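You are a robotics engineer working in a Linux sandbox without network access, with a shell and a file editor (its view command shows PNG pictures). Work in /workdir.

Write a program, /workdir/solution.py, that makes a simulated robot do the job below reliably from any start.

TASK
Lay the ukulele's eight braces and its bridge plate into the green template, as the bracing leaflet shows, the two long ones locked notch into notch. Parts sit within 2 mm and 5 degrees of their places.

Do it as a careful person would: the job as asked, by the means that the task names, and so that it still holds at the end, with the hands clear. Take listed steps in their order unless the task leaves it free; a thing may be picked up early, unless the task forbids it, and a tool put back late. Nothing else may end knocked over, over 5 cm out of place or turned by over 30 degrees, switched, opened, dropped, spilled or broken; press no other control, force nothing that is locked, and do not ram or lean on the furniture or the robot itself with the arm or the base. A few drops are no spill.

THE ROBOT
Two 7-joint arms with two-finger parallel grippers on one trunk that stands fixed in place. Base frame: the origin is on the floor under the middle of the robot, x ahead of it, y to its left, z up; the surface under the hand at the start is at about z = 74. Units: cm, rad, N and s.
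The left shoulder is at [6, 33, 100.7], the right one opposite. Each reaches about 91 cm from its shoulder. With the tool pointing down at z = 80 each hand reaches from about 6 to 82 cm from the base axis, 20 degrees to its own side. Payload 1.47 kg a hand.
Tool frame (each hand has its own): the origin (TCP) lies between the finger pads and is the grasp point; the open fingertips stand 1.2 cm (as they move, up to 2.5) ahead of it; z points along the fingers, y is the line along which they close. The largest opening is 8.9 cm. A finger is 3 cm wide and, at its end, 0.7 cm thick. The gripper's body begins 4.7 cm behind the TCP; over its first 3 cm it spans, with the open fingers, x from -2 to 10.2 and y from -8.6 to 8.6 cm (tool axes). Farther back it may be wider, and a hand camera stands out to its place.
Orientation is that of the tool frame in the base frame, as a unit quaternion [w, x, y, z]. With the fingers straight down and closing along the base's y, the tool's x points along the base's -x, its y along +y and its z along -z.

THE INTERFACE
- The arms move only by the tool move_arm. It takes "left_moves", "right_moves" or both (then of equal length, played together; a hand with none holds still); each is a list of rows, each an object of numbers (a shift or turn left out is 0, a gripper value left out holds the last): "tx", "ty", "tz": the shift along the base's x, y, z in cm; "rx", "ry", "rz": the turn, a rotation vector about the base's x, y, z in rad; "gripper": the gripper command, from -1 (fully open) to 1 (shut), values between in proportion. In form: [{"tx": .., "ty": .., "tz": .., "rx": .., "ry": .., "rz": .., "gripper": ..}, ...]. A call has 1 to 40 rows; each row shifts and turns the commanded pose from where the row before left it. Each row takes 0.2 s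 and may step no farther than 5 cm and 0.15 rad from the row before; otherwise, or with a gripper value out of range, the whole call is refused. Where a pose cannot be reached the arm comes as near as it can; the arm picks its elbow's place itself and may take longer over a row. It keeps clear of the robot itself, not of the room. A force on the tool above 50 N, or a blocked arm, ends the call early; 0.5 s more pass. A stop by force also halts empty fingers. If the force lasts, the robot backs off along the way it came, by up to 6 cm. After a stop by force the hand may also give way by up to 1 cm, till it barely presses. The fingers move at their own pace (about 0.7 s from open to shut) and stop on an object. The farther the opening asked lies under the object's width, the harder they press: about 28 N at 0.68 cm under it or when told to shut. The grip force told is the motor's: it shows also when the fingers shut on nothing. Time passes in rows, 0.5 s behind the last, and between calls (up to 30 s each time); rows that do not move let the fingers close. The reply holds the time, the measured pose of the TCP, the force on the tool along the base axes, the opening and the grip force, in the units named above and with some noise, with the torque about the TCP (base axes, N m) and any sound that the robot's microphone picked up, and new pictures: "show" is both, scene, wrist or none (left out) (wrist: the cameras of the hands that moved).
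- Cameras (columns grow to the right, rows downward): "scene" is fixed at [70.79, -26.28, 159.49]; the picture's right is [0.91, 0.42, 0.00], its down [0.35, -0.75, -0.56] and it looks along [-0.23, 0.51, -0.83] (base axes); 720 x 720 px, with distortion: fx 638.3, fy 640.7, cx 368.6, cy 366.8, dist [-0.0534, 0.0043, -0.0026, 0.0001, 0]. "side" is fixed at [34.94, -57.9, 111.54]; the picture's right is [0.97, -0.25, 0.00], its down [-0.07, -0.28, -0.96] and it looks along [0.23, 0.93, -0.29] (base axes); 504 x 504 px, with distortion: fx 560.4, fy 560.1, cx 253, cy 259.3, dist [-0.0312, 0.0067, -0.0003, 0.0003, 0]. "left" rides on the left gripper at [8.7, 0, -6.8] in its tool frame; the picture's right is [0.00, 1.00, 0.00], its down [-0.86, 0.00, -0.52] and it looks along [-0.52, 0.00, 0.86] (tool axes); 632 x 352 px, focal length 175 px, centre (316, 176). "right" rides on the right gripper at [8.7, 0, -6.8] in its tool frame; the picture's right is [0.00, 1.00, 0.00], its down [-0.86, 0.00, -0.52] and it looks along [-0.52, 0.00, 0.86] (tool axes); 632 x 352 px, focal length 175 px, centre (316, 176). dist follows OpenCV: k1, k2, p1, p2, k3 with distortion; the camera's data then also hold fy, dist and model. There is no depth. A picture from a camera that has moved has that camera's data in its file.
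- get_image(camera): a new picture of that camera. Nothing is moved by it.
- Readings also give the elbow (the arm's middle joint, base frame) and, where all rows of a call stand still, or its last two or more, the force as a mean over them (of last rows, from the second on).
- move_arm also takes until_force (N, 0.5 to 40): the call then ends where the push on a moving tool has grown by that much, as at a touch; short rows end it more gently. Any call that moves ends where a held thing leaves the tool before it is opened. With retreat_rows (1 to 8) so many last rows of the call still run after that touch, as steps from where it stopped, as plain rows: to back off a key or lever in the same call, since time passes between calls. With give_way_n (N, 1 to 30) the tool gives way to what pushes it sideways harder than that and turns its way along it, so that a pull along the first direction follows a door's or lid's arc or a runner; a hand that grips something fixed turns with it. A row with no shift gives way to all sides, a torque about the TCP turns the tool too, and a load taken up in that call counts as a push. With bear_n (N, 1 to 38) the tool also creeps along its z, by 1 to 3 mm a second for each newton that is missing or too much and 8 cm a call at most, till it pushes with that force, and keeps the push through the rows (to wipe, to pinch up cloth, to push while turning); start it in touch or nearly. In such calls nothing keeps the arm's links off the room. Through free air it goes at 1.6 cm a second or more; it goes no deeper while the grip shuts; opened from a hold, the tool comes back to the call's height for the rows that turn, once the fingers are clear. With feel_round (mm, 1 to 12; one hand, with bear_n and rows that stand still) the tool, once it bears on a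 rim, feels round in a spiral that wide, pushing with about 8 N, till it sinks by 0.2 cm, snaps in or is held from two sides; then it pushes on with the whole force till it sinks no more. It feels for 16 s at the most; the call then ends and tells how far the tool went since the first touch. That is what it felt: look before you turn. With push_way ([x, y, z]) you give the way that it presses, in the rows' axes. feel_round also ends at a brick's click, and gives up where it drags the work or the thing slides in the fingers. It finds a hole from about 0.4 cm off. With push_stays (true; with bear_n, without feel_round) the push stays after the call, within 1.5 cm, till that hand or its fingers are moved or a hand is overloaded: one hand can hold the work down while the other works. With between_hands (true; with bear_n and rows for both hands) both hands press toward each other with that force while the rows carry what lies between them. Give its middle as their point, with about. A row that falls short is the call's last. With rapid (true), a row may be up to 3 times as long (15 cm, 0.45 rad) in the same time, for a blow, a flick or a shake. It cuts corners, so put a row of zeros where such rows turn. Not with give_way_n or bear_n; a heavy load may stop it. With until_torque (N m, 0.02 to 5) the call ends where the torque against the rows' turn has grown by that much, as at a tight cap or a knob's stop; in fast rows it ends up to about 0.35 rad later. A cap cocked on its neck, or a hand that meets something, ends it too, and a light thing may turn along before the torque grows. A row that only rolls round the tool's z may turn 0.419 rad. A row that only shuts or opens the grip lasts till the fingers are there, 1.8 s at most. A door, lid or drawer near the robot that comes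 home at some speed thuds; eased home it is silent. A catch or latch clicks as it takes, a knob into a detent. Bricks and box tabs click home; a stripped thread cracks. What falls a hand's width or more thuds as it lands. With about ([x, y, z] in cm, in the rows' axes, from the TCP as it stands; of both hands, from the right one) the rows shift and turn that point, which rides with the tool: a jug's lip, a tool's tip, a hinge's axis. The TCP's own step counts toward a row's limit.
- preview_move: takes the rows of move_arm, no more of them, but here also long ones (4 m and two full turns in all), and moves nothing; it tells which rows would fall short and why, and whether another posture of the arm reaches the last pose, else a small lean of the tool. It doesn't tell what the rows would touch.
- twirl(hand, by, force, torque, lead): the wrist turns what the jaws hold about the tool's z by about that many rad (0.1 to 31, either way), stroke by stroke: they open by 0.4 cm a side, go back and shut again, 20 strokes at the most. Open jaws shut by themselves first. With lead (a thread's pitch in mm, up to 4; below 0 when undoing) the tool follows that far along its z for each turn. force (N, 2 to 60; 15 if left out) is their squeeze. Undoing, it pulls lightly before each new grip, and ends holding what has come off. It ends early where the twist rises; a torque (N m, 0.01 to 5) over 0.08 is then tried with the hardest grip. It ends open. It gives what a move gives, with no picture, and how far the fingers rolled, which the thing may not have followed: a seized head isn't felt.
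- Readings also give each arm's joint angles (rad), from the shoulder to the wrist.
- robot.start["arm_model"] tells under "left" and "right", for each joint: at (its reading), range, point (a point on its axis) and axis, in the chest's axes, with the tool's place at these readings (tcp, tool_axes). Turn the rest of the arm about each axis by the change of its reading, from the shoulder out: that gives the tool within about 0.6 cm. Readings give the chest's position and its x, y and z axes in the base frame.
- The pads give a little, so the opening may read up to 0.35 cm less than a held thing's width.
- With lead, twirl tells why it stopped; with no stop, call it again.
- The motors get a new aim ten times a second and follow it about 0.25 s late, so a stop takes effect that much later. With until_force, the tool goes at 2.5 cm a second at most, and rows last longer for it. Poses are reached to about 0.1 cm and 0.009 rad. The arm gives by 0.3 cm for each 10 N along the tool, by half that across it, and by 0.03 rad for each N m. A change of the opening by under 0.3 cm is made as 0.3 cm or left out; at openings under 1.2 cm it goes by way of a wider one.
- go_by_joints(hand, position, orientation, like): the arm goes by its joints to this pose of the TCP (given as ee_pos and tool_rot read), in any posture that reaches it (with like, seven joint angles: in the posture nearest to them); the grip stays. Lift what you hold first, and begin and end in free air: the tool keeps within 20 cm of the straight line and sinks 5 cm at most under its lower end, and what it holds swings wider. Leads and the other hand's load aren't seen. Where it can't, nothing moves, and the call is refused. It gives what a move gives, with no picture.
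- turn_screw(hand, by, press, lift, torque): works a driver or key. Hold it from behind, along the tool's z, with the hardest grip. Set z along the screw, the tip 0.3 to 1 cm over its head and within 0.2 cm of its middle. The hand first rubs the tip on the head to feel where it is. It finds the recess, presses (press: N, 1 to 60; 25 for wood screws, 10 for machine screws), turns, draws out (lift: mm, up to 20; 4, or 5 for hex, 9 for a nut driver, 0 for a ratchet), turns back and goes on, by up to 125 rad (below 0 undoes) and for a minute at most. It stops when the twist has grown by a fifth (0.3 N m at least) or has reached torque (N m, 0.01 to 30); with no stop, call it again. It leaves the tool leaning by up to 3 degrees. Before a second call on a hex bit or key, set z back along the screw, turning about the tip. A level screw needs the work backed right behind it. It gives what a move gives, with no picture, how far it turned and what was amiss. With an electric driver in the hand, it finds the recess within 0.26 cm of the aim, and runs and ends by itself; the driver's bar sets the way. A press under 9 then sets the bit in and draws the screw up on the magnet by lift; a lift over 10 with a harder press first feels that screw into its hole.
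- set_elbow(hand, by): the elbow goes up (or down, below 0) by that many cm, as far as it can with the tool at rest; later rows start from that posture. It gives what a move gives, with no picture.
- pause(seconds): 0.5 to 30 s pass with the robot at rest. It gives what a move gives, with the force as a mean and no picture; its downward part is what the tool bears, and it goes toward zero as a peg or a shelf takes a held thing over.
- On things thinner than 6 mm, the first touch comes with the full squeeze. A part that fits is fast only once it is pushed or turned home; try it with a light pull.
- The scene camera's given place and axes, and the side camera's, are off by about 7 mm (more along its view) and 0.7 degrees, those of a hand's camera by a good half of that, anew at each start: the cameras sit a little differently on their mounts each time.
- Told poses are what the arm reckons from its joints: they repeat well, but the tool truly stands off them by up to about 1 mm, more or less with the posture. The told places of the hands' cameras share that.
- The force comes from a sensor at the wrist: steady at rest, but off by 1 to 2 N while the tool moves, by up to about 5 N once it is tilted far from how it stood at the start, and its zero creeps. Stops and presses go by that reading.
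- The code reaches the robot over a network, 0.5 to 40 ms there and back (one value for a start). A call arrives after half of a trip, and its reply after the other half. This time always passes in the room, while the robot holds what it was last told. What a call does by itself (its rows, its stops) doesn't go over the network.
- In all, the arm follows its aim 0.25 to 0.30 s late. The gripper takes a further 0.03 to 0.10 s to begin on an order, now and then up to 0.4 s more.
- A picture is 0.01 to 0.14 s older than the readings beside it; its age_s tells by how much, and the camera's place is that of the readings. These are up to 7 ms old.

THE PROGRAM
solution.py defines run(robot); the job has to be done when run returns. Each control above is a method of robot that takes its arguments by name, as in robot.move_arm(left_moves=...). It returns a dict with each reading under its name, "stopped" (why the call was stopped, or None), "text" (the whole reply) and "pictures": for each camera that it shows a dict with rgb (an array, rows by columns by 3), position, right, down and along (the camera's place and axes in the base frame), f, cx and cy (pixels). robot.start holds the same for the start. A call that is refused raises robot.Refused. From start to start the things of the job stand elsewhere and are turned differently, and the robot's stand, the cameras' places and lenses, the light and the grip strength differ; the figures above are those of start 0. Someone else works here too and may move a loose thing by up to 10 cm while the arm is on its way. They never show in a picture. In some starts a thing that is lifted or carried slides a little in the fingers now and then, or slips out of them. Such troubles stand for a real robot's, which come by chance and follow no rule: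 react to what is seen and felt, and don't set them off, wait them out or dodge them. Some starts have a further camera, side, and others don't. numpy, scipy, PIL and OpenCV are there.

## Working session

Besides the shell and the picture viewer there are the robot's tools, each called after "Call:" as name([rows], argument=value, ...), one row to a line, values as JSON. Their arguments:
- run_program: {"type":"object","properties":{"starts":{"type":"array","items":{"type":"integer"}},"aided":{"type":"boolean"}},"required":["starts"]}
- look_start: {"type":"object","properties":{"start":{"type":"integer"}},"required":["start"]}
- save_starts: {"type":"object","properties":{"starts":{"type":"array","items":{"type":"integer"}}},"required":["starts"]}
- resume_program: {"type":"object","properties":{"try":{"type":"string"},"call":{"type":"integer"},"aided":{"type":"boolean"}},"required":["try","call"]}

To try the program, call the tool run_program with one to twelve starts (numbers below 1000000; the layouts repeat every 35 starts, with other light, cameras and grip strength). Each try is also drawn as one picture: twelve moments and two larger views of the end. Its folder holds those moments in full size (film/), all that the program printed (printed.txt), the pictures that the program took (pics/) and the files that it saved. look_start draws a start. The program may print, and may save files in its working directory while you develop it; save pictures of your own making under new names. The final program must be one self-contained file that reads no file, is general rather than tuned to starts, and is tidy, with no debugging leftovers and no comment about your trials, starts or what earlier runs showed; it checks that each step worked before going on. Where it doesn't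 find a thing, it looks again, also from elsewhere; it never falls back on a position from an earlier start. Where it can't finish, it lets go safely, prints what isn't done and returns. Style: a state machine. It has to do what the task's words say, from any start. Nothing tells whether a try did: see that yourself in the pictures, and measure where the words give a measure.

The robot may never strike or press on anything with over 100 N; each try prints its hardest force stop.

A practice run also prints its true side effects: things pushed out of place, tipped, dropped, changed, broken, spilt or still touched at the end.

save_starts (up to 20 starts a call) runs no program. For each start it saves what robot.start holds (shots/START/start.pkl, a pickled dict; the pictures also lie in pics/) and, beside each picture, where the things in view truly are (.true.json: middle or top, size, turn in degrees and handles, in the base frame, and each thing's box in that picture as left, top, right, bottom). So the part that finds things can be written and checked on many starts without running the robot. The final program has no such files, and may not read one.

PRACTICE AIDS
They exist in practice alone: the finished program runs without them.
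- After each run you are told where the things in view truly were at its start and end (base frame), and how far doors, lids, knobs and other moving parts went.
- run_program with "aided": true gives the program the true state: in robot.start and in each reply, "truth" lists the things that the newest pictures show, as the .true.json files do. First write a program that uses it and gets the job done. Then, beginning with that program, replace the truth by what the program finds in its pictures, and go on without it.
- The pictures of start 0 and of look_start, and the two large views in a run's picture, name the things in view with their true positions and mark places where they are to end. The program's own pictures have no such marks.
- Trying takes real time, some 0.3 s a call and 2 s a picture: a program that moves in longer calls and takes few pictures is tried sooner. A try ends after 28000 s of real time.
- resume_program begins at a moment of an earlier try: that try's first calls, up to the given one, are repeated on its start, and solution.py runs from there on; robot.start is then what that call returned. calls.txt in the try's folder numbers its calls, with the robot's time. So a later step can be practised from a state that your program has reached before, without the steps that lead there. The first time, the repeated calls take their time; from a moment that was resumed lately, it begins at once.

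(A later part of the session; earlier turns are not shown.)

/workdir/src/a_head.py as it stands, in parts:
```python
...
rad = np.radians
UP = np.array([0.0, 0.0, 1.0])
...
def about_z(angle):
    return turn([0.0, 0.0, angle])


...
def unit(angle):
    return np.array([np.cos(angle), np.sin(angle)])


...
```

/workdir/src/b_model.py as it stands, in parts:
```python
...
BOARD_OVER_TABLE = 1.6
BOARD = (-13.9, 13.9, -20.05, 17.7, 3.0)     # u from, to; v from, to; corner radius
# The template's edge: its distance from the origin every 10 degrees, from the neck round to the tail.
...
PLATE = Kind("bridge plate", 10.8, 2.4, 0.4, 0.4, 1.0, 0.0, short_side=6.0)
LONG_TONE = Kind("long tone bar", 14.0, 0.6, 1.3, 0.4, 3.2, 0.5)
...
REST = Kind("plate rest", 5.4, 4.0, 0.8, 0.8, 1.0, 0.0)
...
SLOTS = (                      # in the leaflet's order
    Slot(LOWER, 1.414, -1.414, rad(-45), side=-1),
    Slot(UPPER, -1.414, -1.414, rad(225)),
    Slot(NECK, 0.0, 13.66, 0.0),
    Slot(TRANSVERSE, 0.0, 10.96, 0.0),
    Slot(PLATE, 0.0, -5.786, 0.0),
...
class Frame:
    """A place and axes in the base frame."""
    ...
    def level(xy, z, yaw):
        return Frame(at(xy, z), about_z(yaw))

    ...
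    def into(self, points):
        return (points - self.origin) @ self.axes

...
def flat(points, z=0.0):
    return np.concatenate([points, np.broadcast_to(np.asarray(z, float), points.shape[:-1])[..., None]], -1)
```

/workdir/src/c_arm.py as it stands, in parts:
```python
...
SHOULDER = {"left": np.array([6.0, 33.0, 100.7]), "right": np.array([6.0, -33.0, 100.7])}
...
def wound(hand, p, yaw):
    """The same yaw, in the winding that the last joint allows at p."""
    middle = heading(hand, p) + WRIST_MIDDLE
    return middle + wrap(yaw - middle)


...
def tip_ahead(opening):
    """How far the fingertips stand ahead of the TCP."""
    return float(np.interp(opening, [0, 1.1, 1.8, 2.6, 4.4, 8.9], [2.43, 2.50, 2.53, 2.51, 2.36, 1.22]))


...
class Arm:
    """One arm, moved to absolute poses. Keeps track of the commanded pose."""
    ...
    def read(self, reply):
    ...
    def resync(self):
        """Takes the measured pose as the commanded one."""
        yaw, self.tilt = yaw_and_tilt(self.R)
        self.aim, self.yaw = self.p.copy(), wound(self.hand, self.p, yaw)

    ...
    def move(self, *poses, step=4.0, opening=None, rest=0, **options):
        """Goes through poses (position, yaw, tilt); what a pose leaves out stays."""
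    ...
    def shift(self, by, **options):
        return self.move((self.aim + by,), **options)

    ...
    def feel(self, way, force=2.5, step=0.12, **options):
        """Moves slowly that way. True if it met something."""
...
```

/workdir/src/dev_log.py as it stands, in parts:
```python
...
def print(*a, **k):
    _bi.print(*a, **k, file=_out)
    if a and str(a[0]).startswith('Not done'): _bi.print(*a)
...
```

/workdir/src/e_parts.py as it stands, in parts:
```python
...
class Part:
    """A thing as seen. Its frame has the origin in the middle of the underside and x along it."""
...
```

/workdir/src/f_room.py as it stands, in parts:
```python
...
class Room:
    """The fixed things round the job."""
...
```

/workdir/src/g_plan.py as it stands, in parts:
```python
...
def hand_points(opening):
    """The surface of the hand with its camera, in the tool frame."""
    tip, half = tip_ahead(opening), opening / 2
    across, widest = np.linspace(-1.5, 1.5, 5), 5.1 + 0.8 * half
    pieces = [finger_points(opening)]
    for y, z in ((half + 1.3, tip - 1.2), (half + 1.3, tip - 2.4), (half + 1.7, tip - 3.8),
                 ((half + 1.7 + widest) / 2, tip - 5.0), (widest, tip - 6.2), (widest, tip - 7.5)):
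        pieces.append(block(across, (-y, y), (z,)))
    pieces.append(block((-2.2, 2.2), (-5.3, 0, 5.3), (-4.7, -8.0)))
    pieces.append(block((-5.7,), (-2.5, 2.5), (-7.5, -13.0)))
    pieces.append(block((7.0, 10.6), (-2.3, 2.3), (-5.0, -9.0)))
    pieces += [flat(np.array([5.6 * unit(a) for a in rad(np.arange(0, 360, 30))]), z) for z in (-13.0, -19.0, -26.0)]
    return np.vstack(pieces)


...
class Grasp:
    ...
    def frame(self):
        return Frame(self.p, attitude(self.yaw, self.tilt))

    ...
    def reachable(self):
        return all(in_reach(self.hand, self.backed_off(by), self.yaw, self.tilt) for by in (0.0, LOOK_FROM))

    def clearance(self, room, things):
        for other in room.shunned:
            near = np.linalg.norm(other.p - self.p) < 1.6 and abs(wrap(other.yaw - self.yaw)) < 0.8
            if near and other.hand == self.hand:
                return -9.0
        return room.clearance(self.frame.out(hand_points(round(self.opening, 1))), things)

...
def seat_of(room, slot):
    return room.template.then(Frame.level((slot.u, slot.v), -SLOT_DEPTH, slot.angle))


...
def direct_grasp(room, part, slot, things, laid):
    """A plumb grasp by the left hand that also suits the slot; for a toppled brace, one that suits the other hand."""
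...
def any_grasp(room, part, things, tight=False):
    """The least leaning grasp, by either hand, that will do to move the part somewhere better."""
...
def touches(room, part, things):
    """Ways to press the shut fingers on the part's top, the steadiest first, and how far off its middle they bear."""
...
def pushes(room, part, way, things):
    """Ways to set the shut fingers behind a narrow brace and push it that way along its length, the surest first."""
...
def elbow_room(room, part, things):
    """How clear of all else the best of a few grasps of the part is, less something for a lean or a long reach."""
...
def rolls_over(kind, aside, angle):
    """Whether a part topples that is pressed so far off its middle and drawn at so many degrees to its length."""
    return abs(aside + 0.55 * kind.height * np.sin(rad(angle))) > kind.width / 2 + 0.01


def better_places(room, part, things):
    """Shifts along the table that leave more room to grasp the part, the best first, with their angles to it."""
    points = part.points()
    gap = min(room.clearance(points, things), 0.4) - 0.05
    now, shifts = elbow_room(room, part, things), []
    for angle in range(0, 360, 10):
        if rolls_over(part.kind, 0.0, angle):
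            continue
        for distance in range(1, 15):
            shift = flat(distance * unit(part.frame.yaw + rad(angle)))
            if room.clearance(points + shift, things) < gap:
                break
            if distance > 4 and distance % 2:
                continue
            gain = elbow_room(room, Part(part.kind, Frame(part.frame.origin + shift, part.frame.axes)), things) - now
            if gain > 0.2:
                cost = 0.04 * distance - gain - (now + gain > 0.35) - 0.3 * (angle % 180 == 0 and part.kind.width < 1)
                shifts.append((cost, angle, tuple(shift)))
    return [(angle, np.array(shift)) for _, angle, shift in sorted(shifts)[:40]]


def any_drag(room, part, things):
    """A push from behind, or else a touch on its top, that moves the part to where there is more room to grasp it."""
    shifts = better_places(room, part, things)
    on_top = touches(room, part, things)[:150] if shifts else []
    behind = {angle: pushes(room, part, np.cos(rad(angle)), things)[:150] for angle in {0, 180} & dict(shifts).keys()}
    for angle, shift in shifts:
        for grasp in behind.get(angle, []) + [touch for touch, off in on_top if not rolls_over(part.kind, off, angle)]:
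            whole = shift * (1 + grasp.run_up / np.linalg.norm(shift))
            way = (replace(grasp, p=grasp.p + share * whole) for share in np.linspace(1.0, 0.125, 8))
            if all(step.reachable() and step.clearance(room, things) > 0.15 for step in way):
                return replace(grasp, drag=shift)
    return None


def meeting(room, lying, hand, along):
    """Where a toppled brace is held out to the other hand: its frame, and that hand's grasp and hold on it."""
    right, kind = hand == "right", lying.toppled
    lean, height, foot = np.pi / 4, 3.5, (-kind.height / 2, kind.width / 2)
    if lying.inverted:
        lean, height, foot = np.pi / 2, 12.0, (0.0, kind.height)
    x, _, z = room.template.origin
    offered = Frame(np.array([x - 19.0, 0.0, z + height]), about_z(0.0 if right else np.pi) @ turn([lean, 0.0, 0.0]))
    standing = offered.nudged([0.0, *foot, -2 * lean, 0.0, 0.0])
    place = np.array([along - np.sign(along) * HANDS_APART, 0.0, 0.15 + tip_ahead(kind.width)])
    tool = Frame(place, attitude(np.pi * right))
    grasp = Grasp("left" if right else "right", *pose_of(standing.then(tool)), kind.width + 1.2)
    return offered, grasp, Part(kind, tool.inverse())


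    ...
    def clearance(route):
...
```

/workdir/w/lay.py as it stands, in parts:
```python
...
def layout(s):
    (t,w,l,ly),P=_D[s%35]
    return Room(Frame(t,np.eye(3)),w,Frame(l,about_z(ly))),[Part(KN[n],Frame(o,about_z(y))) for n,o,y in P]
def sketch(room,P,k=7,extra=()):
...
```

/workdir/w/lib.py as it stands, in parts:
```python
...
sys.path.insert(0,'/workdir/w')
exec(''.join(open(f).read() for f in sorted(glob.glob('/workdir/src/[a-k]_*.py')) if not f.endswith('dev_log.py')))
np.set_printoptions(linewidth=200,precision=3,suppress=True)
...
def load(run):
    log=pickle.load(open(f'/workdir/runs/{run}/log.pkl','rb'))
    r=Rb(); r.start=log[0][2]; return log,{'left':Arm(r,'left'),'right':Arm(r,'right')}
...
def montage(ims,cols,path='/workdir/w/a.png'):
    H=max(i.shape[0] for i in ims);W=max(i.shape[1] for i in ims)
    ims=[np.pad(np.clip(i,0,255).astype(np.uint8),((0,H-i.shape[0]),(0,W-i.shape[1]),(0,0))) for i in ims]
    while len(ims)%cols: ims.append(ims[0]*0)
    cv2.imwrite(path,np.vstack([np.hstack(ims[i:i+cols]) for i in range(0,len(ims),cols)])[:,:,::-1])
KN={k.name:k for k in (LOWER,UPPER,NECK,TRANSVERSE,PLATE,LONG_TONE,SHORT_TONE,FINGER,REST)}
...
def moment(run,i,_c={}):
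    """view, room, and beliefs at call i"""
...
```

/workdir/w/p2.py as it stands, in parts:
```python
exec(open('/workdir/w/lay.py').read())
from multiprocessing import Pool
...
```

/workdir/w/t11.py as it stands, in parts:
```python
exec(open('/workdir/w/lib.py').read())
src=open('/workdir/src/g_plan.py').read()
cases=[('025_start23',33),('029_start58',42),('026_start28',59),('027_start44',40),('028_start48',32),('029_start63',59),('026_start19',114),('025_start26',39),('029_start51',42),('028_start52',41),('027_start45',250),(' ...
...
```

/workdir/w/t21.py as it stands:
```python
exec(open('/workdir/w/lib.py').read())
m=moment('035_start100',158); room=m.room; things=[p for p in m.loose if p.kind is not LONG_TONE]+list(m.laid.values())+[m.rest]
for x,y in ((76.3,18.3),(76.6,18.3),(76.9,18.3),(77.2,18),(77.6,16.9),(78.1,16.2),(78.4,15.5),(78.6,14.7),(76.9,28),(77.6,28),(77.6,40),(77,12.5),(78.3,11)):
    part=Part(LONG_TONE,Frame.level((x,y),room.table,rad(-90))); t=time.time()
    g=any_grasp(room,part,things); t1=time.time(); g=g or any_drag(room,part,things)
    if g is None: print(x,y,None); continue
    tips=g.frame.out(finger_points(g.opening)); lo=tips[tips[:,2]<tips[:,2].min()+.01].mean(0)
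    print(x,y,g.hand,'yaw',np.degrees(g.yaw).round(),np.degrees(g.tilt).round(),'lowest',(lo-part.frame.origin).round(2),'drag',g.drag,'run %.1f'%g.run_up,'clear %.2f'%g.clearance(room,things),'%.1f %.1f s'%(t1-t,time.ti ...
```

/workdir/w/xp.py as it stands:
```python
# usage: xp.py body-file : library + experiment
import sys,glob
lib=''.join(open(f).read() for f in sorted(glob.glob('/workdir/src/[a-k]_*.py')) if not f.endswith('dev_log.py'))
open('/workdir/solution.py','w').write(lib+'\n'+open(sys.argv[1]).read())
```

View /workdir/w/a.png

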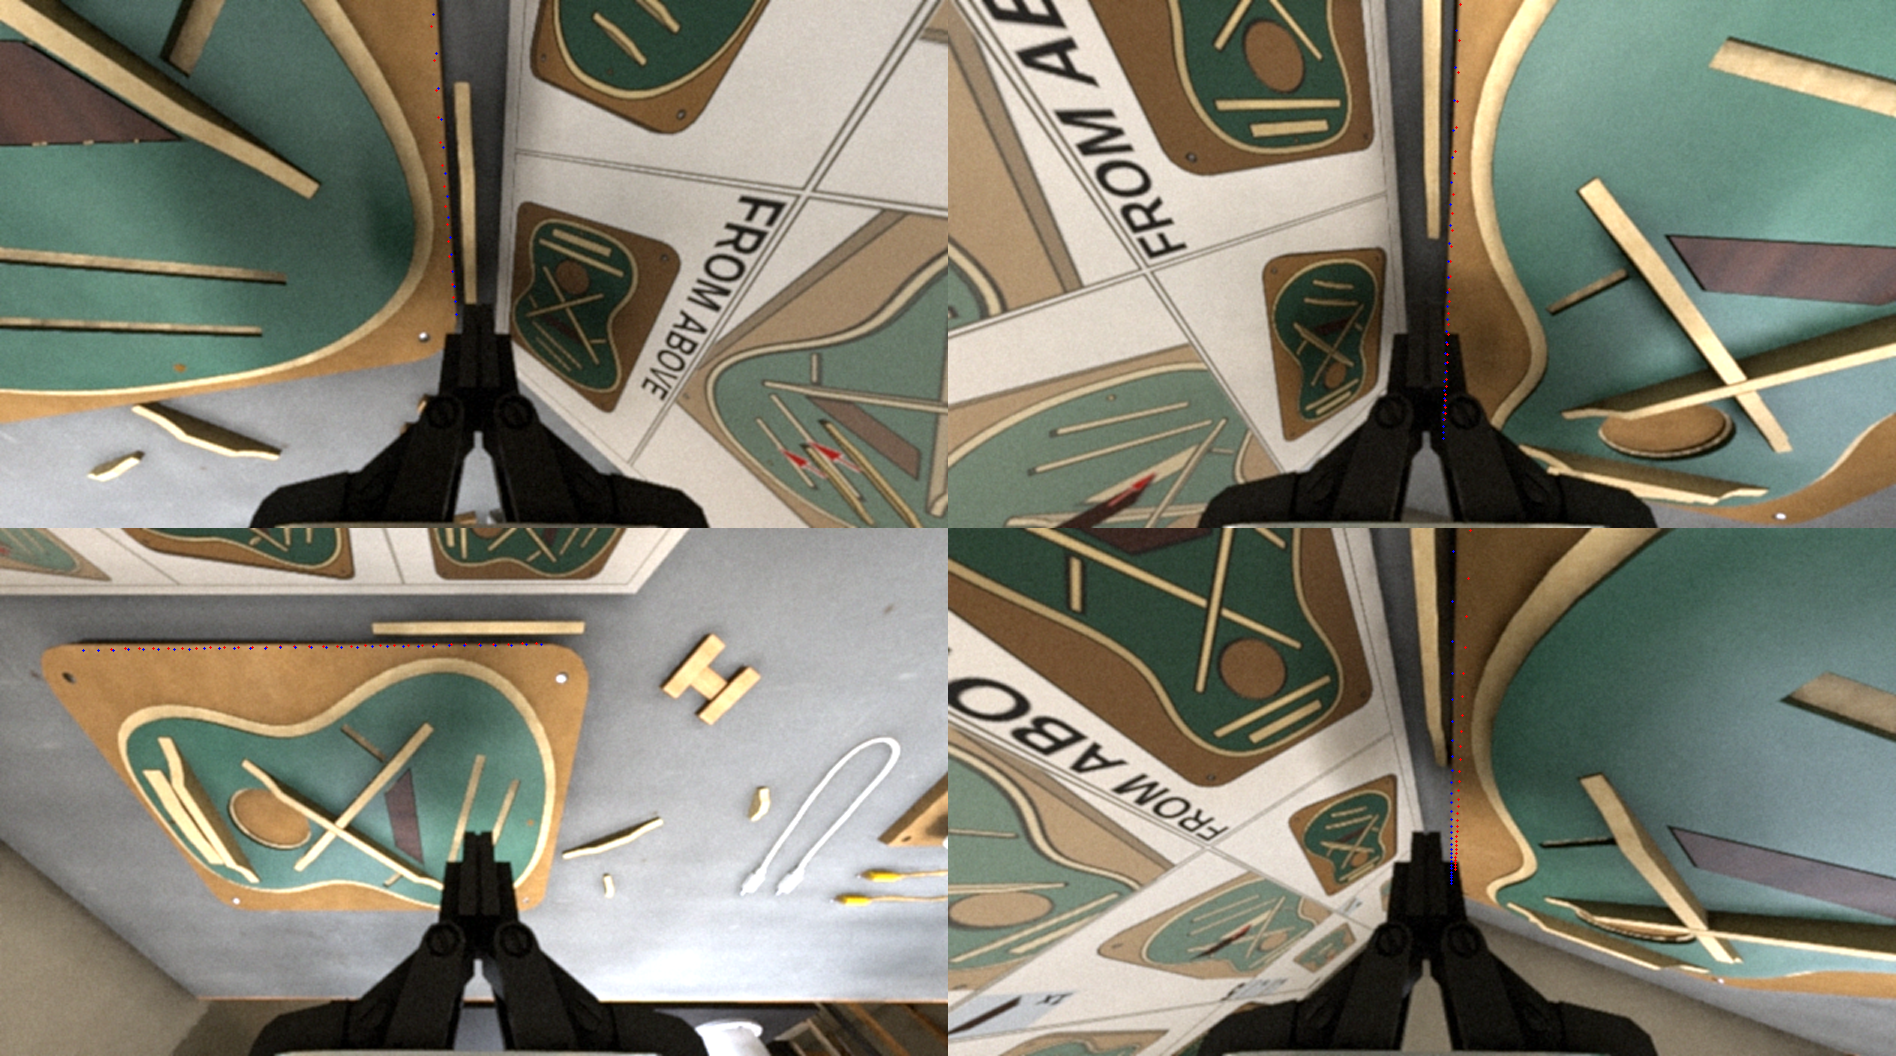

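```bash
cd /workdir; cat > w/e1.py <<'E'
def run(robot):
    arm=Arm(robot,'left')
    arm.move((np.array([60,25,86.]),))
    for yaw in (rad(-90),rad(-270)):
        arm.move((np.array([45,36,84.]),yaw,(0.,0.)))
        out=[]
        for depth in (.15,.3,.5,.7,.9,1.1,1.3,1.5):
            z=75.6-depth+tip_ahead(0.)
            arm.move((np.array([46.2,36,z]),),step=2.)
            arm.feel(np.array([1.8,0,0]),force=2.5,step=.06); x=arm.p[0]; out.append((round(75.6+2.43-arm.p[2],2),round(x,2),arm.force.round(1).tolist()))
            arm.shift(np.array([-.8,0,0])); arm.resync(); arm.yaw=wound('left',arm.p,yaw); arm.tilt=np.zeros(2)
        print(np.degrees(yaw),out)
        arm.shift(6*UP)
    arm.move((np.array([45,36,84.]),rad(-180),(0.,0.)))
    for depth in (.3,.9,1.4):
        arm.move((np.array([45.8,36,75.6-depth+2.43]),),step=2.)
        arm.feel(np.array([1.8,0,0]),force=2.5,step=.06); print('wide',depth,arm.p,arm.force); arm.shift(np.array([-.8,0,0]))
    arm.shift(6*UP)
E
python3 w/xp.py w/e1.py
```

```text
(no output)
```

Call:
resume_program(try="035_start100", call=157, aided=false)

```text
start 100: the program ran to its end; ended at 423 s after 64 calls; force stops 0; side effects: none; picture: runs/040_start100/film.png
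truly, at the start (base frame, cm): lower cross brace middle [60.8, 64.7, 74.7], turned -10.0 degrees; upper cross brace middle [73.1, 60.4, 74.7], turned 0.0 degrees; transverse bar middle [55.8, 57.5, 74.8], turned -2.0 degrees; neck brace middle [67.6, 50.5, 74.4], turned -14.0 degrees; long tone bar middle [76.9, 18.3, 74.6], turned -90.0 degrees; short tone bar middle [58.4, 4.6, 74.6], turned -61.0 degrees; finger brace middle [51.2, 2.9, 74.5], turned 18.0 degrees; finger brace middle [62.8, -8.2, 74.5], turned 16.0 degrees; bridge plate middle [73.5, 1.5, 75.0], turned -29.0 degrees; white plug middle [52.0, -13.4, 74.5], turned 90.0 degrees; white plug middle [52.0, -17.6, 74.5], turned 90.0 degrees; white lead middle [62.0, -15.4, 74.2]; yellow plug middle [48.9, -26.9, 74.5], turned 0.0 degrees; plate rest middle [73.5, 1.5, 74.4], turned -119.0 degrees; yellow plug middle [53.1, -26.9, 74.5], turned 0.0 degrees
truly, at the end (base frame, cm): lower cross brace middle [63.4, 29.2, 76.6], turned -45.0 degrees; upper cross brace middle [60.5, 29.2, 76.6], turned -135.0 degrees; transverse bar middle [62.0, 41.7, 76.6], turned 0.0 degrees; neck brace middle [62.0, 44.4, 76.2], turned 0.0 degrees; long tone bar middle [76.9, 18.3, 74.6], turned -90.0 degrees; short tone bar middle [58.4, 4.6, 74.6], turned -61.0 degrees; finger brace middle [51.2, 2.9, 74.5], turned 18.0 degrees; finger brace middle [62.8, -8.2, 74.5], turned 16.0 degrees; bridge plate middle [61.9, 24.9, 76.1], turned -90.0 degrees; yellow lead middle [51.1, -36.0, 74.2]; yellow plug middle [48.9, -26.9, 74.5], turned 0.0 degrees; yellow plug middle [53.1, -26.9, 74.5], turned 0.0 degrees; white plug middle [52.0, -17.6, 74.5], turned 90.0 degrees; white plug middle [52.0, -13.4, 74.5], turned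 90.0 degrees; white lead middle [62.0, -15.4, 74.2]; bracing leaflet middle [88.4, 29.5, 87.3], turned -90.0 degrees
-90.0 [(np.float64(0.09), np.float64(47.4), [-0.4, 0.1, 0.0]), (np.float64(0.33), np.float64(47.37), [-0.6, 0.0, -0.3]), (np.float64(0.51), np.float64(47.37), [-1.2, 0.3, 0.1]), (np.float64(0.73), np.float64(47.31), [-0.9, -0.2, 0.1]), (np.float64(0.99), np.float64(46.68), [-0.7, 0.3, 0.0]), (np.float64(1.12), np.float64(46.69), [-0.6, 0.3, -0.2]), (np.float64(1.33), np.float64(46.67), [-1.2, 0.2, 0.0]), (np.float64(1.48), np.float64(46.67), [-0.7, -0.1, -0.3])]
-270.0 [(np.float64(0.22), np.float64(47.32), [-0.8, -0.1, -0.2]), (np.float64(0.09), np.float64(47.41), [-2.0, 0.2, 3.8]), (np.float64(0.4), np.float64(47.34), [-0.9, 0.0, -0.6]), (np.float64(0.71), np.float64(47.32), [-0.8, 0.2, -0.1]), (np.float64(0.92), np.float64(46.69), [-0.9, -0.1, -0.2]), (np.float64(1.12), np.float64(46.68), [-0.7, -0.1, -0.4]), (np.float64(1.31), np.float64(46.68), [-1.2, -0.2, -0.2]), (np.float64(1.52), np.float64(46.69), [-0.6, 0.2, -0.2])]
wide 0.3 [46.49 35.99 77.71] [-1.   0.  -0.4]
wide 0.9 [46.49 35.98 77.15] [-1.3 -0.2 -0.2]
wide 1.4 [46.5  36.01 76.66] [-1.   0.1 -0.2]
```

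```bash
cd /workdir; ls -lt w/pl*.py w/before.txt w/after.txt; cat w/pl4.py; head -30 w/after.txt; nproc
```

```text
-rw-r--r-- 1 agent agent 12109 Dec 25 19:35 w/after.txt
-rw-r--r-- 1 agent agent 11937 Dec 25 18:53 w/before.txt
-rw-r--r-- 1 agent agent  1274 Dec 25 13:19 w/pl4.py
-rw-r--r-- 1 agent agent   801 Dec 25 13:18 w/pl3.py
-rw-r--r-- 1 agent agent  1178 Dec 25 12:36 w/pl2.py
-rw-r--r-- 1 agent agent   456 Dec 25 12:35 w/pl.py
exec(open('/workdir/w/lib.py').read())
def st(v,pts):
    px=v.project(pts)[None]; ok=v.sees(px)[0]
    if ok.mean()<.9: return None
    c=sample(cv2.GaussianBlur(v.rgb,(0,0),.8),px)[0]; r,y=hues(c); return np.median(r),np.median(y),np.median(y/np.maximum(r,.01)),np.percentile(y/np.maximum(r,.01),90),np.median(c[:,1])
for run in sys.argv[1:]:
    o={}
    for i in shots(run,'measure_right_camera')+shots(run,'measure_room')+shots(run,'measure_template'):
        m=moment(run,i); v=m.view
        for t in m.reply.get('truth',[]):
            c=np.array(t['centre'])
            if np.linalg.norm((v.camera.origin-c)[:2])>1.3*(v.camera.origin[2]-74): continue
            if t['name']=='bridge plate':
                s=st(v,Frame.level(c,c[2]+.2,rad(t['yaw']+90)).out(block(np.linspace(-2.5,2.5,9),(-.6,0,.6),(0,))))
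                if s: o.setdefault('P'+v.arm.hand[0],[]).append(s)
            if t['name']=='transverse bar':
                f=Frame.level(c,74,rad(t['yaw'])); q=f.into(v.camera.origin)
                s=abs(q[1])>9 and st(v,f.out(block(np.linspace(-3,3,9),(np.sign(q[1])*.45,),(.6,.9))))
                if s: o.setdefault('W',[]).append(s)
    print(run[4:],*[f'{k} '+' '.join('%.2f'%a for a in np.mean(x,0)[:4])+' |' for k,x in sorted(o.items())])
ok 025_start14 61 lower cr ([58.4, 25.6, 77.0], -75.0, 0) => ([58.4, 25.5, 77.1], 105, 'up', 0.89, 0.84) 15s
ok 025_start14 317 short to ([62.4, 9.9, 76.5], -169.0, 90) => ([62.4, 9.9, 76.5], -169, 'side', 0.91, 0.91) 7s
ok 025_start14 468 finger b ([52.3, 28.4, 76.4], -151.0, 90) => ([52.3, 28.4, 76.3], -150, 'side', 1.0, 1.0) 9s
ok 025_start22 52 lower cr ([60.4, 23.6, 77.0], -14.0, 0) => ([60.5, 23.5, 77.0], 166, 'up', 0.87, 0.72) 15s
ok 025_start22 198 long ton ([57.6, 16.5, 76.6], -169.0, 90) => ([57.7, 16.4, 76.5], -169, 'side', 0.89, 0.89) 7s
ok 025_start22 305 short to ([63.5, 18.0, 76.9], 151.0, 178) => ([63.6, 18.1, 76.8], 151, 'inv', 1.0, 1.0) 6s
ok 025_start22 399 finger b ([66.1, 23.6, 77.2], -140.0, 92) => ([66.1, 23.5, 77.2], 41, 'side', 1.0, 1.0) 9s
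ok 025_start23 218 bridge p ([61.1, 21.9, 77.2], -54.0, 8) => ([61.0, 21.8, 77.2], 36, 'up', 0.76, 0.62) 5s
ok 025_start23 230 bridge p ([61.2, 22.2, 77.2], -52.0, 8) => ([61.2, 22.1, 77.3], 38, 'up', 0.74, 0.6) 6s
ok 025_start23 244 bridge p ([61.5, 22.2, 77.2], -52.0, 8) => ([61.5, 22.2, 77.3], 38, 'up', 0.72, 0.59) 6s
ok 025_start23 256 bridge p ([61.7, 22.2, 77.2], -51.0, 8) => ([61.7, 22.2, 77.3], 39, 'up', 0.82, 0.7) 6s
ok 025_start23 269 bridge p ([63.1, 19.9, 77.2], -53.0, 8) => ([63.2, 19.9, 77.2], 37, 'up', 0.87, 0.76) 3s
ok 025_start24 48 lower cr ([63.6, 24.5, 76.5], -45.0, 58) => ([63.5, 24.4, 76.5], -45, 'side', 0.98, 0.98) 8s
ok 025_start24 106 lower cr ([62.5, 25.7, 77.7], -122.0, 103) => ([62.4, 25.6, 77.6], 58, 'side', 0.86, 0.86) 8s
ok 025_start24 222 transver ([60.7, 35.7, 76.7], 8.0, 90) => ([60.6, 35.7, 76.6], -172, 'side', 0.95, 0.95) 6s
ok 025_start24 433 finger b ([54.2, 22.7, 76.5], -80.0, 90) => ([54.1, 22.7, 76.5], -82, 'side', 1.0, 1.0) 9s
ok 025_start25 97 neck bra ([58.1, 44.2, 75.8], 108.0, 16) => ([58.0, 44.2, 75.9], 108, 'up', 0.99, 0.99) 6s
ok 025_start25 225 long ton ([61.9, 20.8, 78.0], -176.0, 0) => ([61.8, 20.9, 78.0], 4, 'up', 0.96, 0.96) 7s
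ok 025_start25 249 long ton None => None 13s
FALSE 025_start25 277 long ton None => ([62.0, 20.9, 78.0], 2, 'up', 0.99, 0.99) 6s
ok 025_start26 121 transver ([58.4, 32.7, 76.8], 4.0, 83) => ([58.5, 32.6, 76.7], -176, 'side', 0.87, 0.78) 15s
ok 025_start26 374 short to ([61.4, 11.5, 76.5], -14.0, 62) => ([61.4, 11.5, 76.4], -14, 'side', 0.92, 0.92) 13s
ok 025_start26 433 finger b ([70.9, 30.1, 76.1], 78.0, 90) => ([70.9, 30.0, 76.0], -102, 'side', 0.98, 0.98) 21s
ok 025_start26 492 finger b None => None 22s
ok 025_start26 518 finger b ([70.9, 30.1, 76.1], 78.0, 90) => ([70.9, 29.9, 76.1], -102, 'side', 0.98, 0.98) 21s
ok 025_start26 542 finger b None => None 22s
ok 025_start26 555 finger b None => None 21s
ok 025_start26 582 finger b ([70.9, 30.1, 76.1], 78.0, 90) => ([70.9, 29.9, 76.1], -103, 'side', 0.95, 0.79) 15s
ok 025_start26 603 finger b None => None 14s
ok 025_start26 616 finger b None => None 21s
2
```

```bash
cd /workdir; cat w/pl.py w/pl2.py w/lay.py | cut -c1-260; python3 -c "
import pickle; L=pickle.load(open('w/layouts.pkl','rb')); print(type(L),len(L)); print(str(L[list(L)[0]] if isinstance(L,dict) else L[0])[:700])"; ls shots | wc -l
```

```text
exec(open('/workdir/w/lib.py').read())
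ims=[]
for run in sys.argv[1:]:
    for i in shots(run,'approach'):
        m=moment(run,i)
        if m.slot.kind is not PLATE: continue
        v=m.view; fit=fit_part([v],m.part,ON_A_LEVEL,(8,5,3,2),[m.room.table_mask(v)])
        print(run,i,round(fit.score,2),fit.ends,round(fit.certainty(1),2),(fit.frame.origin-m.part.frame.origin).round(2))
        ims.append(draw(v,[fit],k=2,pad=15,gain=1.6))
montage(ims,3)
exec(open('/workdir/w/lib.py').read())
for run in sys.argv[1:]:
    log=pickle.load(open(f'/workdir/runs/{run}/log.pkl','rb'))
    for i in range(len(log)):
        if not any(h in log[i][2].get('pictures',{}) for h in('left','right')) or i==0 or log[i][3] in('align','inspect'): continue
        m=moment(run,i); T=[t for t in m.reply.get('truth',[]) if t['name']=='bridge plate']
        if not T or outside_board(m.room.template,np.array(T[0]['centre']))<0: continue
        v=m.view; mask=m.room.table_mask(v); c=np.array(T[0]['centre'])
        if np.linalg.norm((v.camera.origin-c)[:2])>1.2*(v.camera.origin[2]-74): continue
        o=[]
        for way in range(4):
            g=Part(PLATE,Frame.level(c,c[2]-.2,rad(T[0]['yaw']+90*way)))
            a,b=[fit_outline([v],[mask],g,ON_A_LEVEL,(5,3,2),k) for k in (False,True)]; o.append((a.certainty(2),b.certainty(2),a,b,g))
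        o.sort(key=lambda e:-max(e[:2]))
        if max(o[0][:2])<.3: continue
        a,b,g=o[0][2:]
        print(run[4:],i,log[i][3][:9],v.arm.hand[0],'dark %.2f col %.2f'%o[0][:2],'other %.2f'%max(o[1][:2]),g.frame.into(a.frame.origin)[:2].round(2),g.frame.into(b.frame.origin)[:2].round(2))
exec(open('/workdir/w/p1.py').read().split("if __name__")[0])
if not os.path.exists('/workdir/w/layouts.pkl'):
    D={}
    for s in range(35):
        room,P=layout(s); D[s]=((room.template.origin,room.wall,room.leaflet.origin,room.leaflet.yaw),[(p.kind.name,p.frame.origin,p.frame.yaw) for p in P])
    pickle.dump(D,open('/workdir/w/layouts.pkl','wb'))
_D=pickle.load(open('/workdir/w/layouts.pkl','rb'))
def layout(s):
    (t,w,l,ly),P=_D[s%35]
    return Room(Frame(t,np.eye(3)),w,Frame(l,about_z(ly))),[Part(KN[n],Frame(o,about_z(y))) for n,o,y in P]
def sketch(room,P,k=7,extra=()):
    im=np.full((85*k,62*k,3),120,np.uint8); px=lambda q: np.round(np.stack([(q[...,0]-28)*k,(room.wall+2-q[...,1])*k],-1)*16).astype(np.int32)
    g=Plan(28,90,room.wall-83,room.wall+2,0,1/k).points[::-1]; m=outside_board(room.template,g)<0; im[:m.shape[0],:m.shape[1]][m[:85*k,:62*k]]=(60,110,80)
    cv2.line(im,tuple(px(np.array([28,room.wall]))),tuple(px(np.array([90,room.wall]))),(0,0,0),1,shift=4)
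    cv2.line(im,*[tuple(px(room.leaflet.out(np.array([0,y,0.])))) for y in(-21,21)],(255,255,255),2,shift=4)
    for p in sorted(P,key=lambda p:p.kind is not REST): cv2.fillConvexPoly(im,px(p.frame.out(flat(p.kind.corners()))),(120,40,30) if p.kind is PLATE else (180,150,90) if p.kind is REST else (255,230,170),cv2.LINE_AA,4)
    for q,c in extra:
        for a in px(q): cv2.circle(im,tuple(a),10,c,-1,shift=4)
    return im
<class 'dict'> 35
((array([62.  , 25.7 , 76.26]), 64.1, array([78.1, 19.7, 74. ]), 0.017453292519943295), [('lower cross brace', array([50.7, 55.6, 74. ]), 0.12217304763960307), ('upper cross brace', array([69., 45., 74.]), -0.05235987755982989), ('transverse bar', array([60.4, 49. , 74. ]), 0.0), ('neck brace', array([40. , 49.5, 74. ]), -0.29670597283903605), ('long tone bar', array([55.4, -1.1, 74. ]), -2.1642082724729685), ('short tone bar', array([38.3, 18.7, 74. ]), 2.059488517353309), ('finger brace', array([62.7, -5.4, 74. ]), 1.7278759594743862), ('finger brace', array([63.7,  1.9, 74. ]), 1.2566370614359172), ('bridge plate', array([68.6, -4.2, 74.8]), 1.6057029118347832), ('plate rest', array([68.6
35
```

```bash
cd /workdir; cat > w/t23.py <<'E'
# planning over all layouts; argv[1] = source dir
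import sys
exec(open('/workdir/w/lib.py').read().replace('/workdir/src/','/workdir/%s/'%sys.argv[1]))
D=pickle.load(open('/workdir/w/layouts.pkl','rb'))
for s in range(35):
    (t,w,l,ly),P=D[s]; room=Room(Frame(t,np.eye(3)),w,Frame(l,about_z(ly))); P=[Part(KN[n],Frame(o,about_z(y))) for n,o,y in P]; laid=[]; out=[]
    for slot in SLOTS:
        part=min([p for p in P if p.kind is slot.kind],key=lambda p:np.linalg.norm(p.middle-SHOULDER['left'])); P.remove(part) if 0 else None
        P=[p for p in P if p is not part]; things=[p for p in P if not(slot.kind is PLATE and p.kind is REST)]+laid; seq=''
        for _ in range(4):
            g=direct_grasp(room,part,slot,things,laid)
            if g: seq+='D%.1f'%((g.opening-part.kind.width)/2)*(seq!='' or g.opening<part.kind.width+1.1); break
            for tag,f in(('E',end_grasp),('A',any_grasp),('M',any_drag),('T',partial(any_grasp,tight=True))):
                g=f(room,part,things)
                if g: break
            if not g: seq+='NONE'; break
            if g.drag is None: seq+=tag+'(%d,%d)'%tuple(np.degrees(g.tilt))*(tag=='T' or bool(np.abs(g.tilt).max()>.01)); break
            seq+=('push' if getattr(g,'run_up',0) else 'drag')+'%.0f(%d,%d)'%(np.linalg.norm(g.drag),*np.degrees(g.tilt)); part=Part(part.kind,Frame(part.frame.origin+g.drag,part.frame.axes))
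        if seq and seq!='A': out.append(slot.kind.name[:4]+':'+seq)
        laid.append(Part(slot.kind,seat_of(room,slot)))
    print(s,*out,flush=True)
E
python3 - <<'E'
p='/workdir/src/g_plan.py'; s=open(p).read()
s=s.replace("for y, z in ((half + 1.3, tip - 1.2), (half + 1.3, tip - 2.4), (half + 1.7, tip - 3.8),","for y, z in ((half + 1.37, tip - 0.8), (half + 1.37, tip - 1.6), (half + 1.37, tip - 2.4), (half + 1.7, tip - 3.8),")
open(p,'w').write(s)
p='/workdir/src/b_model.py'; s=open(p).read()
s=s.replace("BOARD = (-13.9, 13.9,","BOARD = (-14.0, 14.0,")
open(p,'w').write(s)
E
(python3 w/t23.py src_bak7 > w/before.txt &  python3 w/t23.py src > w/after.txt; wait); diff w/before.txt w/after.txt | grep '^[<>]' | sort -k2,2n -s
```

```text
< 10 lowe:D0.4 shor:D0.4 fing:E(0,-16)
> 10 lowe:D0.4 shor:D0.3 fing:E(0,-16)
< 13 lowe:A(-25,0) neck:drag1(0,0)D0.3 fing:E(0,-16)
> 13 lowe:A(-25,0) neck:drag2(0,0)D0.6 fing:E(0,-16)
< 15 neck:D0.4 fing:E(0,-8) fing:E(0,-16)
> 15 neck:D0.3 fing:E(0,-8) fing:E(0,-16)
< 16 lowe:A(-20,0) long:D0.4
> 16 lowe:A(-20,0) long:drag4(0,0)D0.6
< 20 neck:D0.3 shor:A(0,24) fing:D0.4
> 20 uppe:D0.4 neck:D0.3 shor:A(0,24) fing:D0.4
< 21 lowe:A(-10,0) neck:drag2(0,0)D0.6 brid:A(0,-16)
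> 21 lowe:A(-10,0) neck:drag4(0,0)D0.6 brid:A(0,-16)
< 23 lowe:A(20,-8) fing:E
> 23 lowe:A(20,-8) neck:D0.4 fing:E
< 24 lowe:D0.3 neck:D0.4 fing:E
> 24 lowe:D0.3 neck:D0.3 fing:E
< 25 neck:D0.4 fing:E
> 25 neck:D0.3 fing:E
< 30 lowe:D0.3 neck:D0.4 brid:A(0,-16) long:drag6(-10,0)drag1(10,10)A(-10,0)
> 30 lowe:D0.3 neck:D0.3 brid:A(0,-16) long:drag6(-10,0)T(-10,0)
< 32 neck:drag3(0,0)D0.6 brid:A(0,-16)
> 32 neck:drag3(-10,0)D0.6 brid:A(0,-16)
< 34 shor:D0.3 fing:E
> 34 shor:A(-14,0) fing:E
```

```bash
cd /workdir; cat w/after.txt | tr '\n' ';'; echo; python3 w/t21.py
```

```text
0 uppe:D0.3;1 lowe:D0.4 fing:E;2 lowe:D0.4 neck:D0.4 fing:E fing:E;3 neck:drag4(29,0)D0.6;4 lowe:A(-20,0) neck:D0.3 brid:A(0,-8);5 lowe:A(-5,0) brid:A(0,-24);6 neck:D0.3 shor:drag12(-40,40)A(-14,0);7 shor:A(0,8);8 neck:drag2(0,0)D0.6 fing:E;9 lowe:A(25,0) brid:A(0,-40) fing:E(0,-16);10 lowe:D0.4 shor:D0.3 fing:E(0,-16);11 neck:drag4(29,0)D0.6;12 lowe:A(10,0) fing:E fing:E(0,-32);13 lowe:A(-25,0) neck:drag2(0,0)D0.6 fing:E(0,-16);14 lowe:D0.3 brid:A(0,-24) fing:E fing:E;15 neck:D0.3 fing:E(0,-8) fing:E(0,-16);16 lowe:A(-20,0) long:drag4(0,0)D0.6;17 lowe:A(-25,0) shor:A(-5,0);18 lowe:A(-10,0) brid:A(0,-16) fing:A(0,-32);19 neck:drag4(-29,0)D0.6;20 uppe:D0.4 neck:D0.3 shor:A(0,24) fing:D0.4;21 lowe:A(-10,0) neck:drag4(0,0)D0.6 brid:A(0,-16);22 shor:A(5,32);23 lowe:A(20,-8) neck:D0.4 fing:E;24 lowe:D0.3 neck:D0.3 fing:E;25 neck:D0.3 fing:E;26 lowe:A(14,0) fing:E(0,-8);27 lowe:D0.3 fing:E(0,32);28 uppe:A(20,8) fing:E;29 lowe:A(10,8) fing:D0.4;30 lowe:D0.3 neck:D0.3 brid:A(0,-16) long:drag6(-10,0)T(-10,0);31 lowe:A(-20,0) fing:A(0,24);32 neck:drag3(-10,0)D0.6 brid:A(0,-16);33 lowe:A(-14,0);34 shor:A(-14,0) fing:E;
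76.3 18.3 None
76.6 18.3 left yaw -90.0 [-10.   0.] lowest [-0.39  0.    1.28] drag [ 0. -6.  0.] run 0.0 clear 0.16 0.5 2.3 s
76.9 18.3 left yaw -90.0 [-10.   0.] lowest [-0.39  0.    1.28] drag [ 0. -6.  0.] run 0.0 clear 0.36 1.0 2.4 s
77.2 18 left yaw -90.0 [-10.   0.] lowest [-0.29  9.2   0.5 ] drag [ 0. -8.  0.] run 1.8 clear 0.18 2.1 2.4 s
77.6 16.9 left yaw -90.0 [-30.  30.] lowest [-0.11 -1.21  1.3 ] drag [-1.042 -5.909  0.   ] run 0.0 clear 0.46 2.4 2.5 s
78.1 16.2 left yaw -90.0 [-10.   0.] lowest [-1.09  9.2   0.75] drag [ 0. -6.  0.] run 3.1 clear 0.29 0.7 2.6 s
78.4 15.5 left yaw -90.0 [-20.   0.] lowest [-1.26  9.2   0.5 ] drag [ 0. -6.  0.] run 3.0 clear 0.17 0.5 2.5 s
78.6 14.7 left yaw -90.0 [-20.  25.] lowest [-1.35  7.8   0.5 ] drag [ 0. -4.  0.] run 3.0 clear 0.21 0.4 2.6 s
76.9 28 left yaw -90.0 [-10.   0.] lowest [-0.39  0.    1.28] drag [  0. -14.   0.] run 0.0 clear 0.36 0.8 2.5 s
77.6 28 None
77.6 40 left yaw -90.0 [-10.   0.] lowest [-0.49 -9.2   0.5 ] drag [-0. 10.  0.] run 2.0 clear 0.15 2.2 2.3 s
77 12.5 left yaw 60.0 [10. 10.] lowest [0.16 1.6  1.3 ] drag [-0.342 -0.94   0.   ] run 0.0 clear 0.23 2.0 1.7 s
78.3 11 left yaw -90.0 [-20.   0.] lowest [-1.26  9.2   0.5 ] drag [  0. -12.   0.] run 3.0 clear 0.17 0.5 2.5 s
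```

```bash
cd /workdir; cat > w/t24.py <<'E'
exec(open('/workdir/w/lib.py').read())
m=moment('035_start100',158); room=m.room; things=[p for p in m.loose if p.kind is not LONG_TONE]+list(m.laid.values())+[m.rest]
for x,y in ((76.9,18.3),(77.6,16.9),(78.1,16.2)):
    print(x,[(d,round(elbow_room(room,Part(LONG_TONE,Frame.level((x,y-d),room.table,rad(-90))),things),2)) for d in range(0,17,2)])
    part=Part(LONG_TONE,Frame.level((x,y),room.table,rad(-90)))
    print([(a,s.round(1)[:2].tolist()) for a,s in better_places(room,part,things)[:8]])
    for d in (4,6,8,10,12):
        part=Part(LONG_TONE,Frame.level((x,y-d),room.table,rad(-90))); g=any_grasp(room,part,things); print(d,g and (g.hand,np.degrees(g.tilt).round(),part.frame.into(g.p).round(1)),end='; ')
    print()
E
python3 w/t24.py
```

```text
76.9 [(0, -0.91), (2, -0.91), (4, -0.52), (6, 0.25), (8, 0.25), (10, 0.25), (12, 0.25), (14, 0.25), (16, 0.25)]
[(0, [0.0, -6.0]), (0, [0.0, -8.0]), (0, [0.0, -4.0]), (160, [0.7, 1.9]), (10, [0.5, -3.0]), (170, [0.7, 3.9])]
4 None; 6 ('left', array([-20.,   0.]), array([ 4. , -0.8,  3.1])); 8 ('left', array([-10.,   0.]), array([ 3.9, -0.5,  3.1])); 10 ('left', array([-10.,   0.]), array([ 1.9, -0.4,  3.2])); 12 ('left', array([-10.,   0.]), array([-0.1, -0.4,  3.2])); 
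77.6 [(0, -0.5), (2, -0.37), (4, -0.37), (6, -0.37), (8, -0.09), (10, -0.09), (12, -0.09), (14, -0.09), (16, 0.6)]
[(350, [-1.0, -5.9]), (350, [-0.7, -3.9]), (0, [0.0, -8.0]), (0, [0.0, -10.0]), (350, [-0.5, -3.0]), (0, [0.0, -12.0]), (0, [0.0, -14.0])]
4 None; 6 None; 8 ('left', array([-15.,   0.]), array([ 3. , -0.6,  3. ])); 10 ('left', array([-15.,   0.]), array([ 1. , -0.6,  3. ])); 12 ('left', array([-15.,   0.]), array([-1. , -0.6,  3. ])); 
78.1 [(0, -0.75), (2, -0.77), (4, -0.78), (6, 0.11), (8, 0.11), (10, 0.11), (12, 0.11), (14, 0.11), (16, 0.6)]
[(340, [-2.1, -5.6]), (340, [-1.4, -3.8]), (350, [-1.7, -9.8]), (350, [-2.1, -11.8]), (350, [-1.4, -7.9]), (0, [0.0, -6.0]), (0, [0.0, -8.0]), (0, [0.0, -10.0])]
4 None; 6 ('left', array([-15.,   0.]), array([ 3.9, -0.7,  3. ])); 8 ('left', array([-15.,   0.]), array([ 3. , -0.6,  3. ])); 10 ('left', array([-15.,   0.]), array([ 1. , -0.6,  3. ])); 12 ('left', array([-15.,   0.]), array([-1. , -0.6,  3. ])); 
```

```bash
cd /workdir; python3 - <<'E'
p='/workdir/src/g_plan.py'; s=open(p).read()
old=s[s.index('def better_places('):s.index('def meeting(')]
new='''def better_places(room, part, things):
    """Shifts along the table that leave more room to grasp the part, the best first, with their angles to it."""
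    points = part.points()
    gap = min(room.clearance(points, things), 0.4) - 0.05
    now, shifts = elbow_room(room, part, things), []
    for angle in range(0, 360, 10):
        if rolls_over(part.kind, 0.0, angle):
            continue
        before = now
        for distance in range(1, 15 if angle % 180 else 25):
            shift = flat(distance * unit(part.frame.yaw + rad(angle)))
            if room.clearance(points + shift, things) < gap:
                break
            if distance > 4 and distance % 2:
                continue
            then = elbow_room(room, Part(part.kind, Frame(part.frame.origin + shift, part.frame.axes)), things)
            if then > now + 0.2:                 # better still where the part may fall a little short
                cost = 0.04 * distance - then - (then > 0.35) + 0.25 * max(then - before, 0.0)
                shifts.append((cost, angle, tuple(shift)))
            before = then
    return [(angle, np.array(shift)) for _, angle, shift in sorted(shifts)]


def any_drag(room, part, things):
    """A push from behind, or else a touch on its top, that moves the part to where there is more room to grasp it."""
    shifts = better_places(room, part, things)

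    def options():
        behind = lru_cache(lambda angle: pushes(room, part, np.cos(rad(angle)), things)[:150])
        yield from ((push, shift) for angle, shift in shifts if angle % 180 == 0 for push in behind(angle))
        on_top = touches(room, part, things)[:150] if shifts else []
        yield from ((touch, shift) for angle, shift in shifts[:40] for touch, aside in on_top
                    if not rolls_over(part.kind, aside, angle))

    for grasp, shift in options():
        whole = shift * (1 + grasp.run_up / np.linalg.norm(shift))
        way = (replace(grasp, p=grasp.p + share * whole) for share in np.linspace(1.0, 0.125, 8))
        if all(step.reachable() and step.clearance(room, things) > 0.15 for step in way):
            return replace(grasp, drag=shift)
    return None


'''
s=s.replace(old,new); open(p,'w').write(s)
E
python3 w/t21.py & python3 w/t23.py src | grep -E "drag|push|NONE|T\("; wait
cat > w/t25.py <<'E'
exec(open('/workdir/w/lib.py').read()); s=open('/workdir/w/lay.py').read(); exec(s[s.index('_D=pickle'):])
montage([sketch(*layout(int(a)),k=8) for a in sys.argv[1:]],4)
E
python3 w/t25.py 6 16 30 34
```

```text
76.3 18.3 None
76.6 18.3 left yaw -90.0 [-10.   0.] lowest [-0.39  0.    1.28] drag [ 0. -6.  0.] run 0.0 clear 0.16 0.5 2.2 s
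76.9 18.3 left yaw -90.0 [-10.   0.] lowest [-0.39  0.    1.28] drag [ 0. -8.  0.] run 0.0 clear 0.36 1.0 2.6 s
77.2 18 left yaw -90.0 [-10.   0.] lowest [-0.29  9.2   0.5 ] drag [ 0. -8.  0.] run 1.8 clear 0.18 2.2 1.4 s
77.6 16.9 left yaw -90.0 [-20.   0.] lowest [-0.46  9.2   0.5 ] drag [  0. -18.   0.] run 2.2 clear 0.17 2.4 1.6 s
78.1 16.2 left yaw -90.0 [-20.   0.] lowest [-1.06  9.2   0.5 ] drag [  0. -18.   0.] run 2.8 clear 0.17 0.8 1.8 s
78.4 15.5 left yaw -90.0 [-20.   0.] lowest [-1.26  9.2   0.5 ] drag [ 0. -8.  0.] run 3.0 clear 0.17 0.5 1.8 s
78.6 14.7 left yaw -90.0 [-20.  25.] lowest [-1.35  7.8   0.5 ] drag [ 0. -4.  0.] run 3.0 clear 0.21 0.4 1.9 s
76.9 28 left yaw -90.0 [-10.   0.] lowest [-0.39  0.    1.28] drag [-0. 20.  0.] run 0.0 clear 0.36 0.9 3.3 s
77.6 28 left yaw -90.0 [-20.   0.] lowest [-0.46 -9.2   0.75] drag [-0. 24.  0.] run 3.0 clear 0.38 2.4 1.2 s
77.6 40 left yaw -90.0 [-10.   0.] lowest [-0.49 -9.2   0.5 ] drag [-0. 12.  0.] run 2.0 clear 0.15 2.2 1.2 s
77 12.5 left yaw 60.0 [10.  0.] lowest [-0.6  -2.66  1.28] drag [-0.347 -1.97   0.   ] run 0.0 clear 0.53 2.1 1.9 s
78.3 11 left yaw -90.0 [-20.   0.] lowest [-1.26  9.2   0.5 ] drag [  0. -12.   0.] run 3.0 clear 0.17 0.5 1.7 s
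3 neck:drag4(29,0)D0.6
6 neck:D0.3 shor:drag14(-40,40)A(-10,8)
8 neck:drag2(0,0)D0.6 fing:E
11 neck:drag4(29,0)D0.6
13 lowe:A(-25,0) neck:drag2(0,0)D0.6 fing:E(0,-16)
16 lowe:A(-20,0) long:push6(-10,0)A(0,-24)
19 neck:drag4(-29,0)D0.6
21 lowe:A(-10,0) neck:drag4(0,0)D0.6 brid:A(0,-16)
30 lowe:D0.3 neck:D0.3 brid:A(0,-16) long:drag8(-10,0)A(-14,-16)
32 neck:drag4(-10,0)D0.6 brid:A(0,-16)
```

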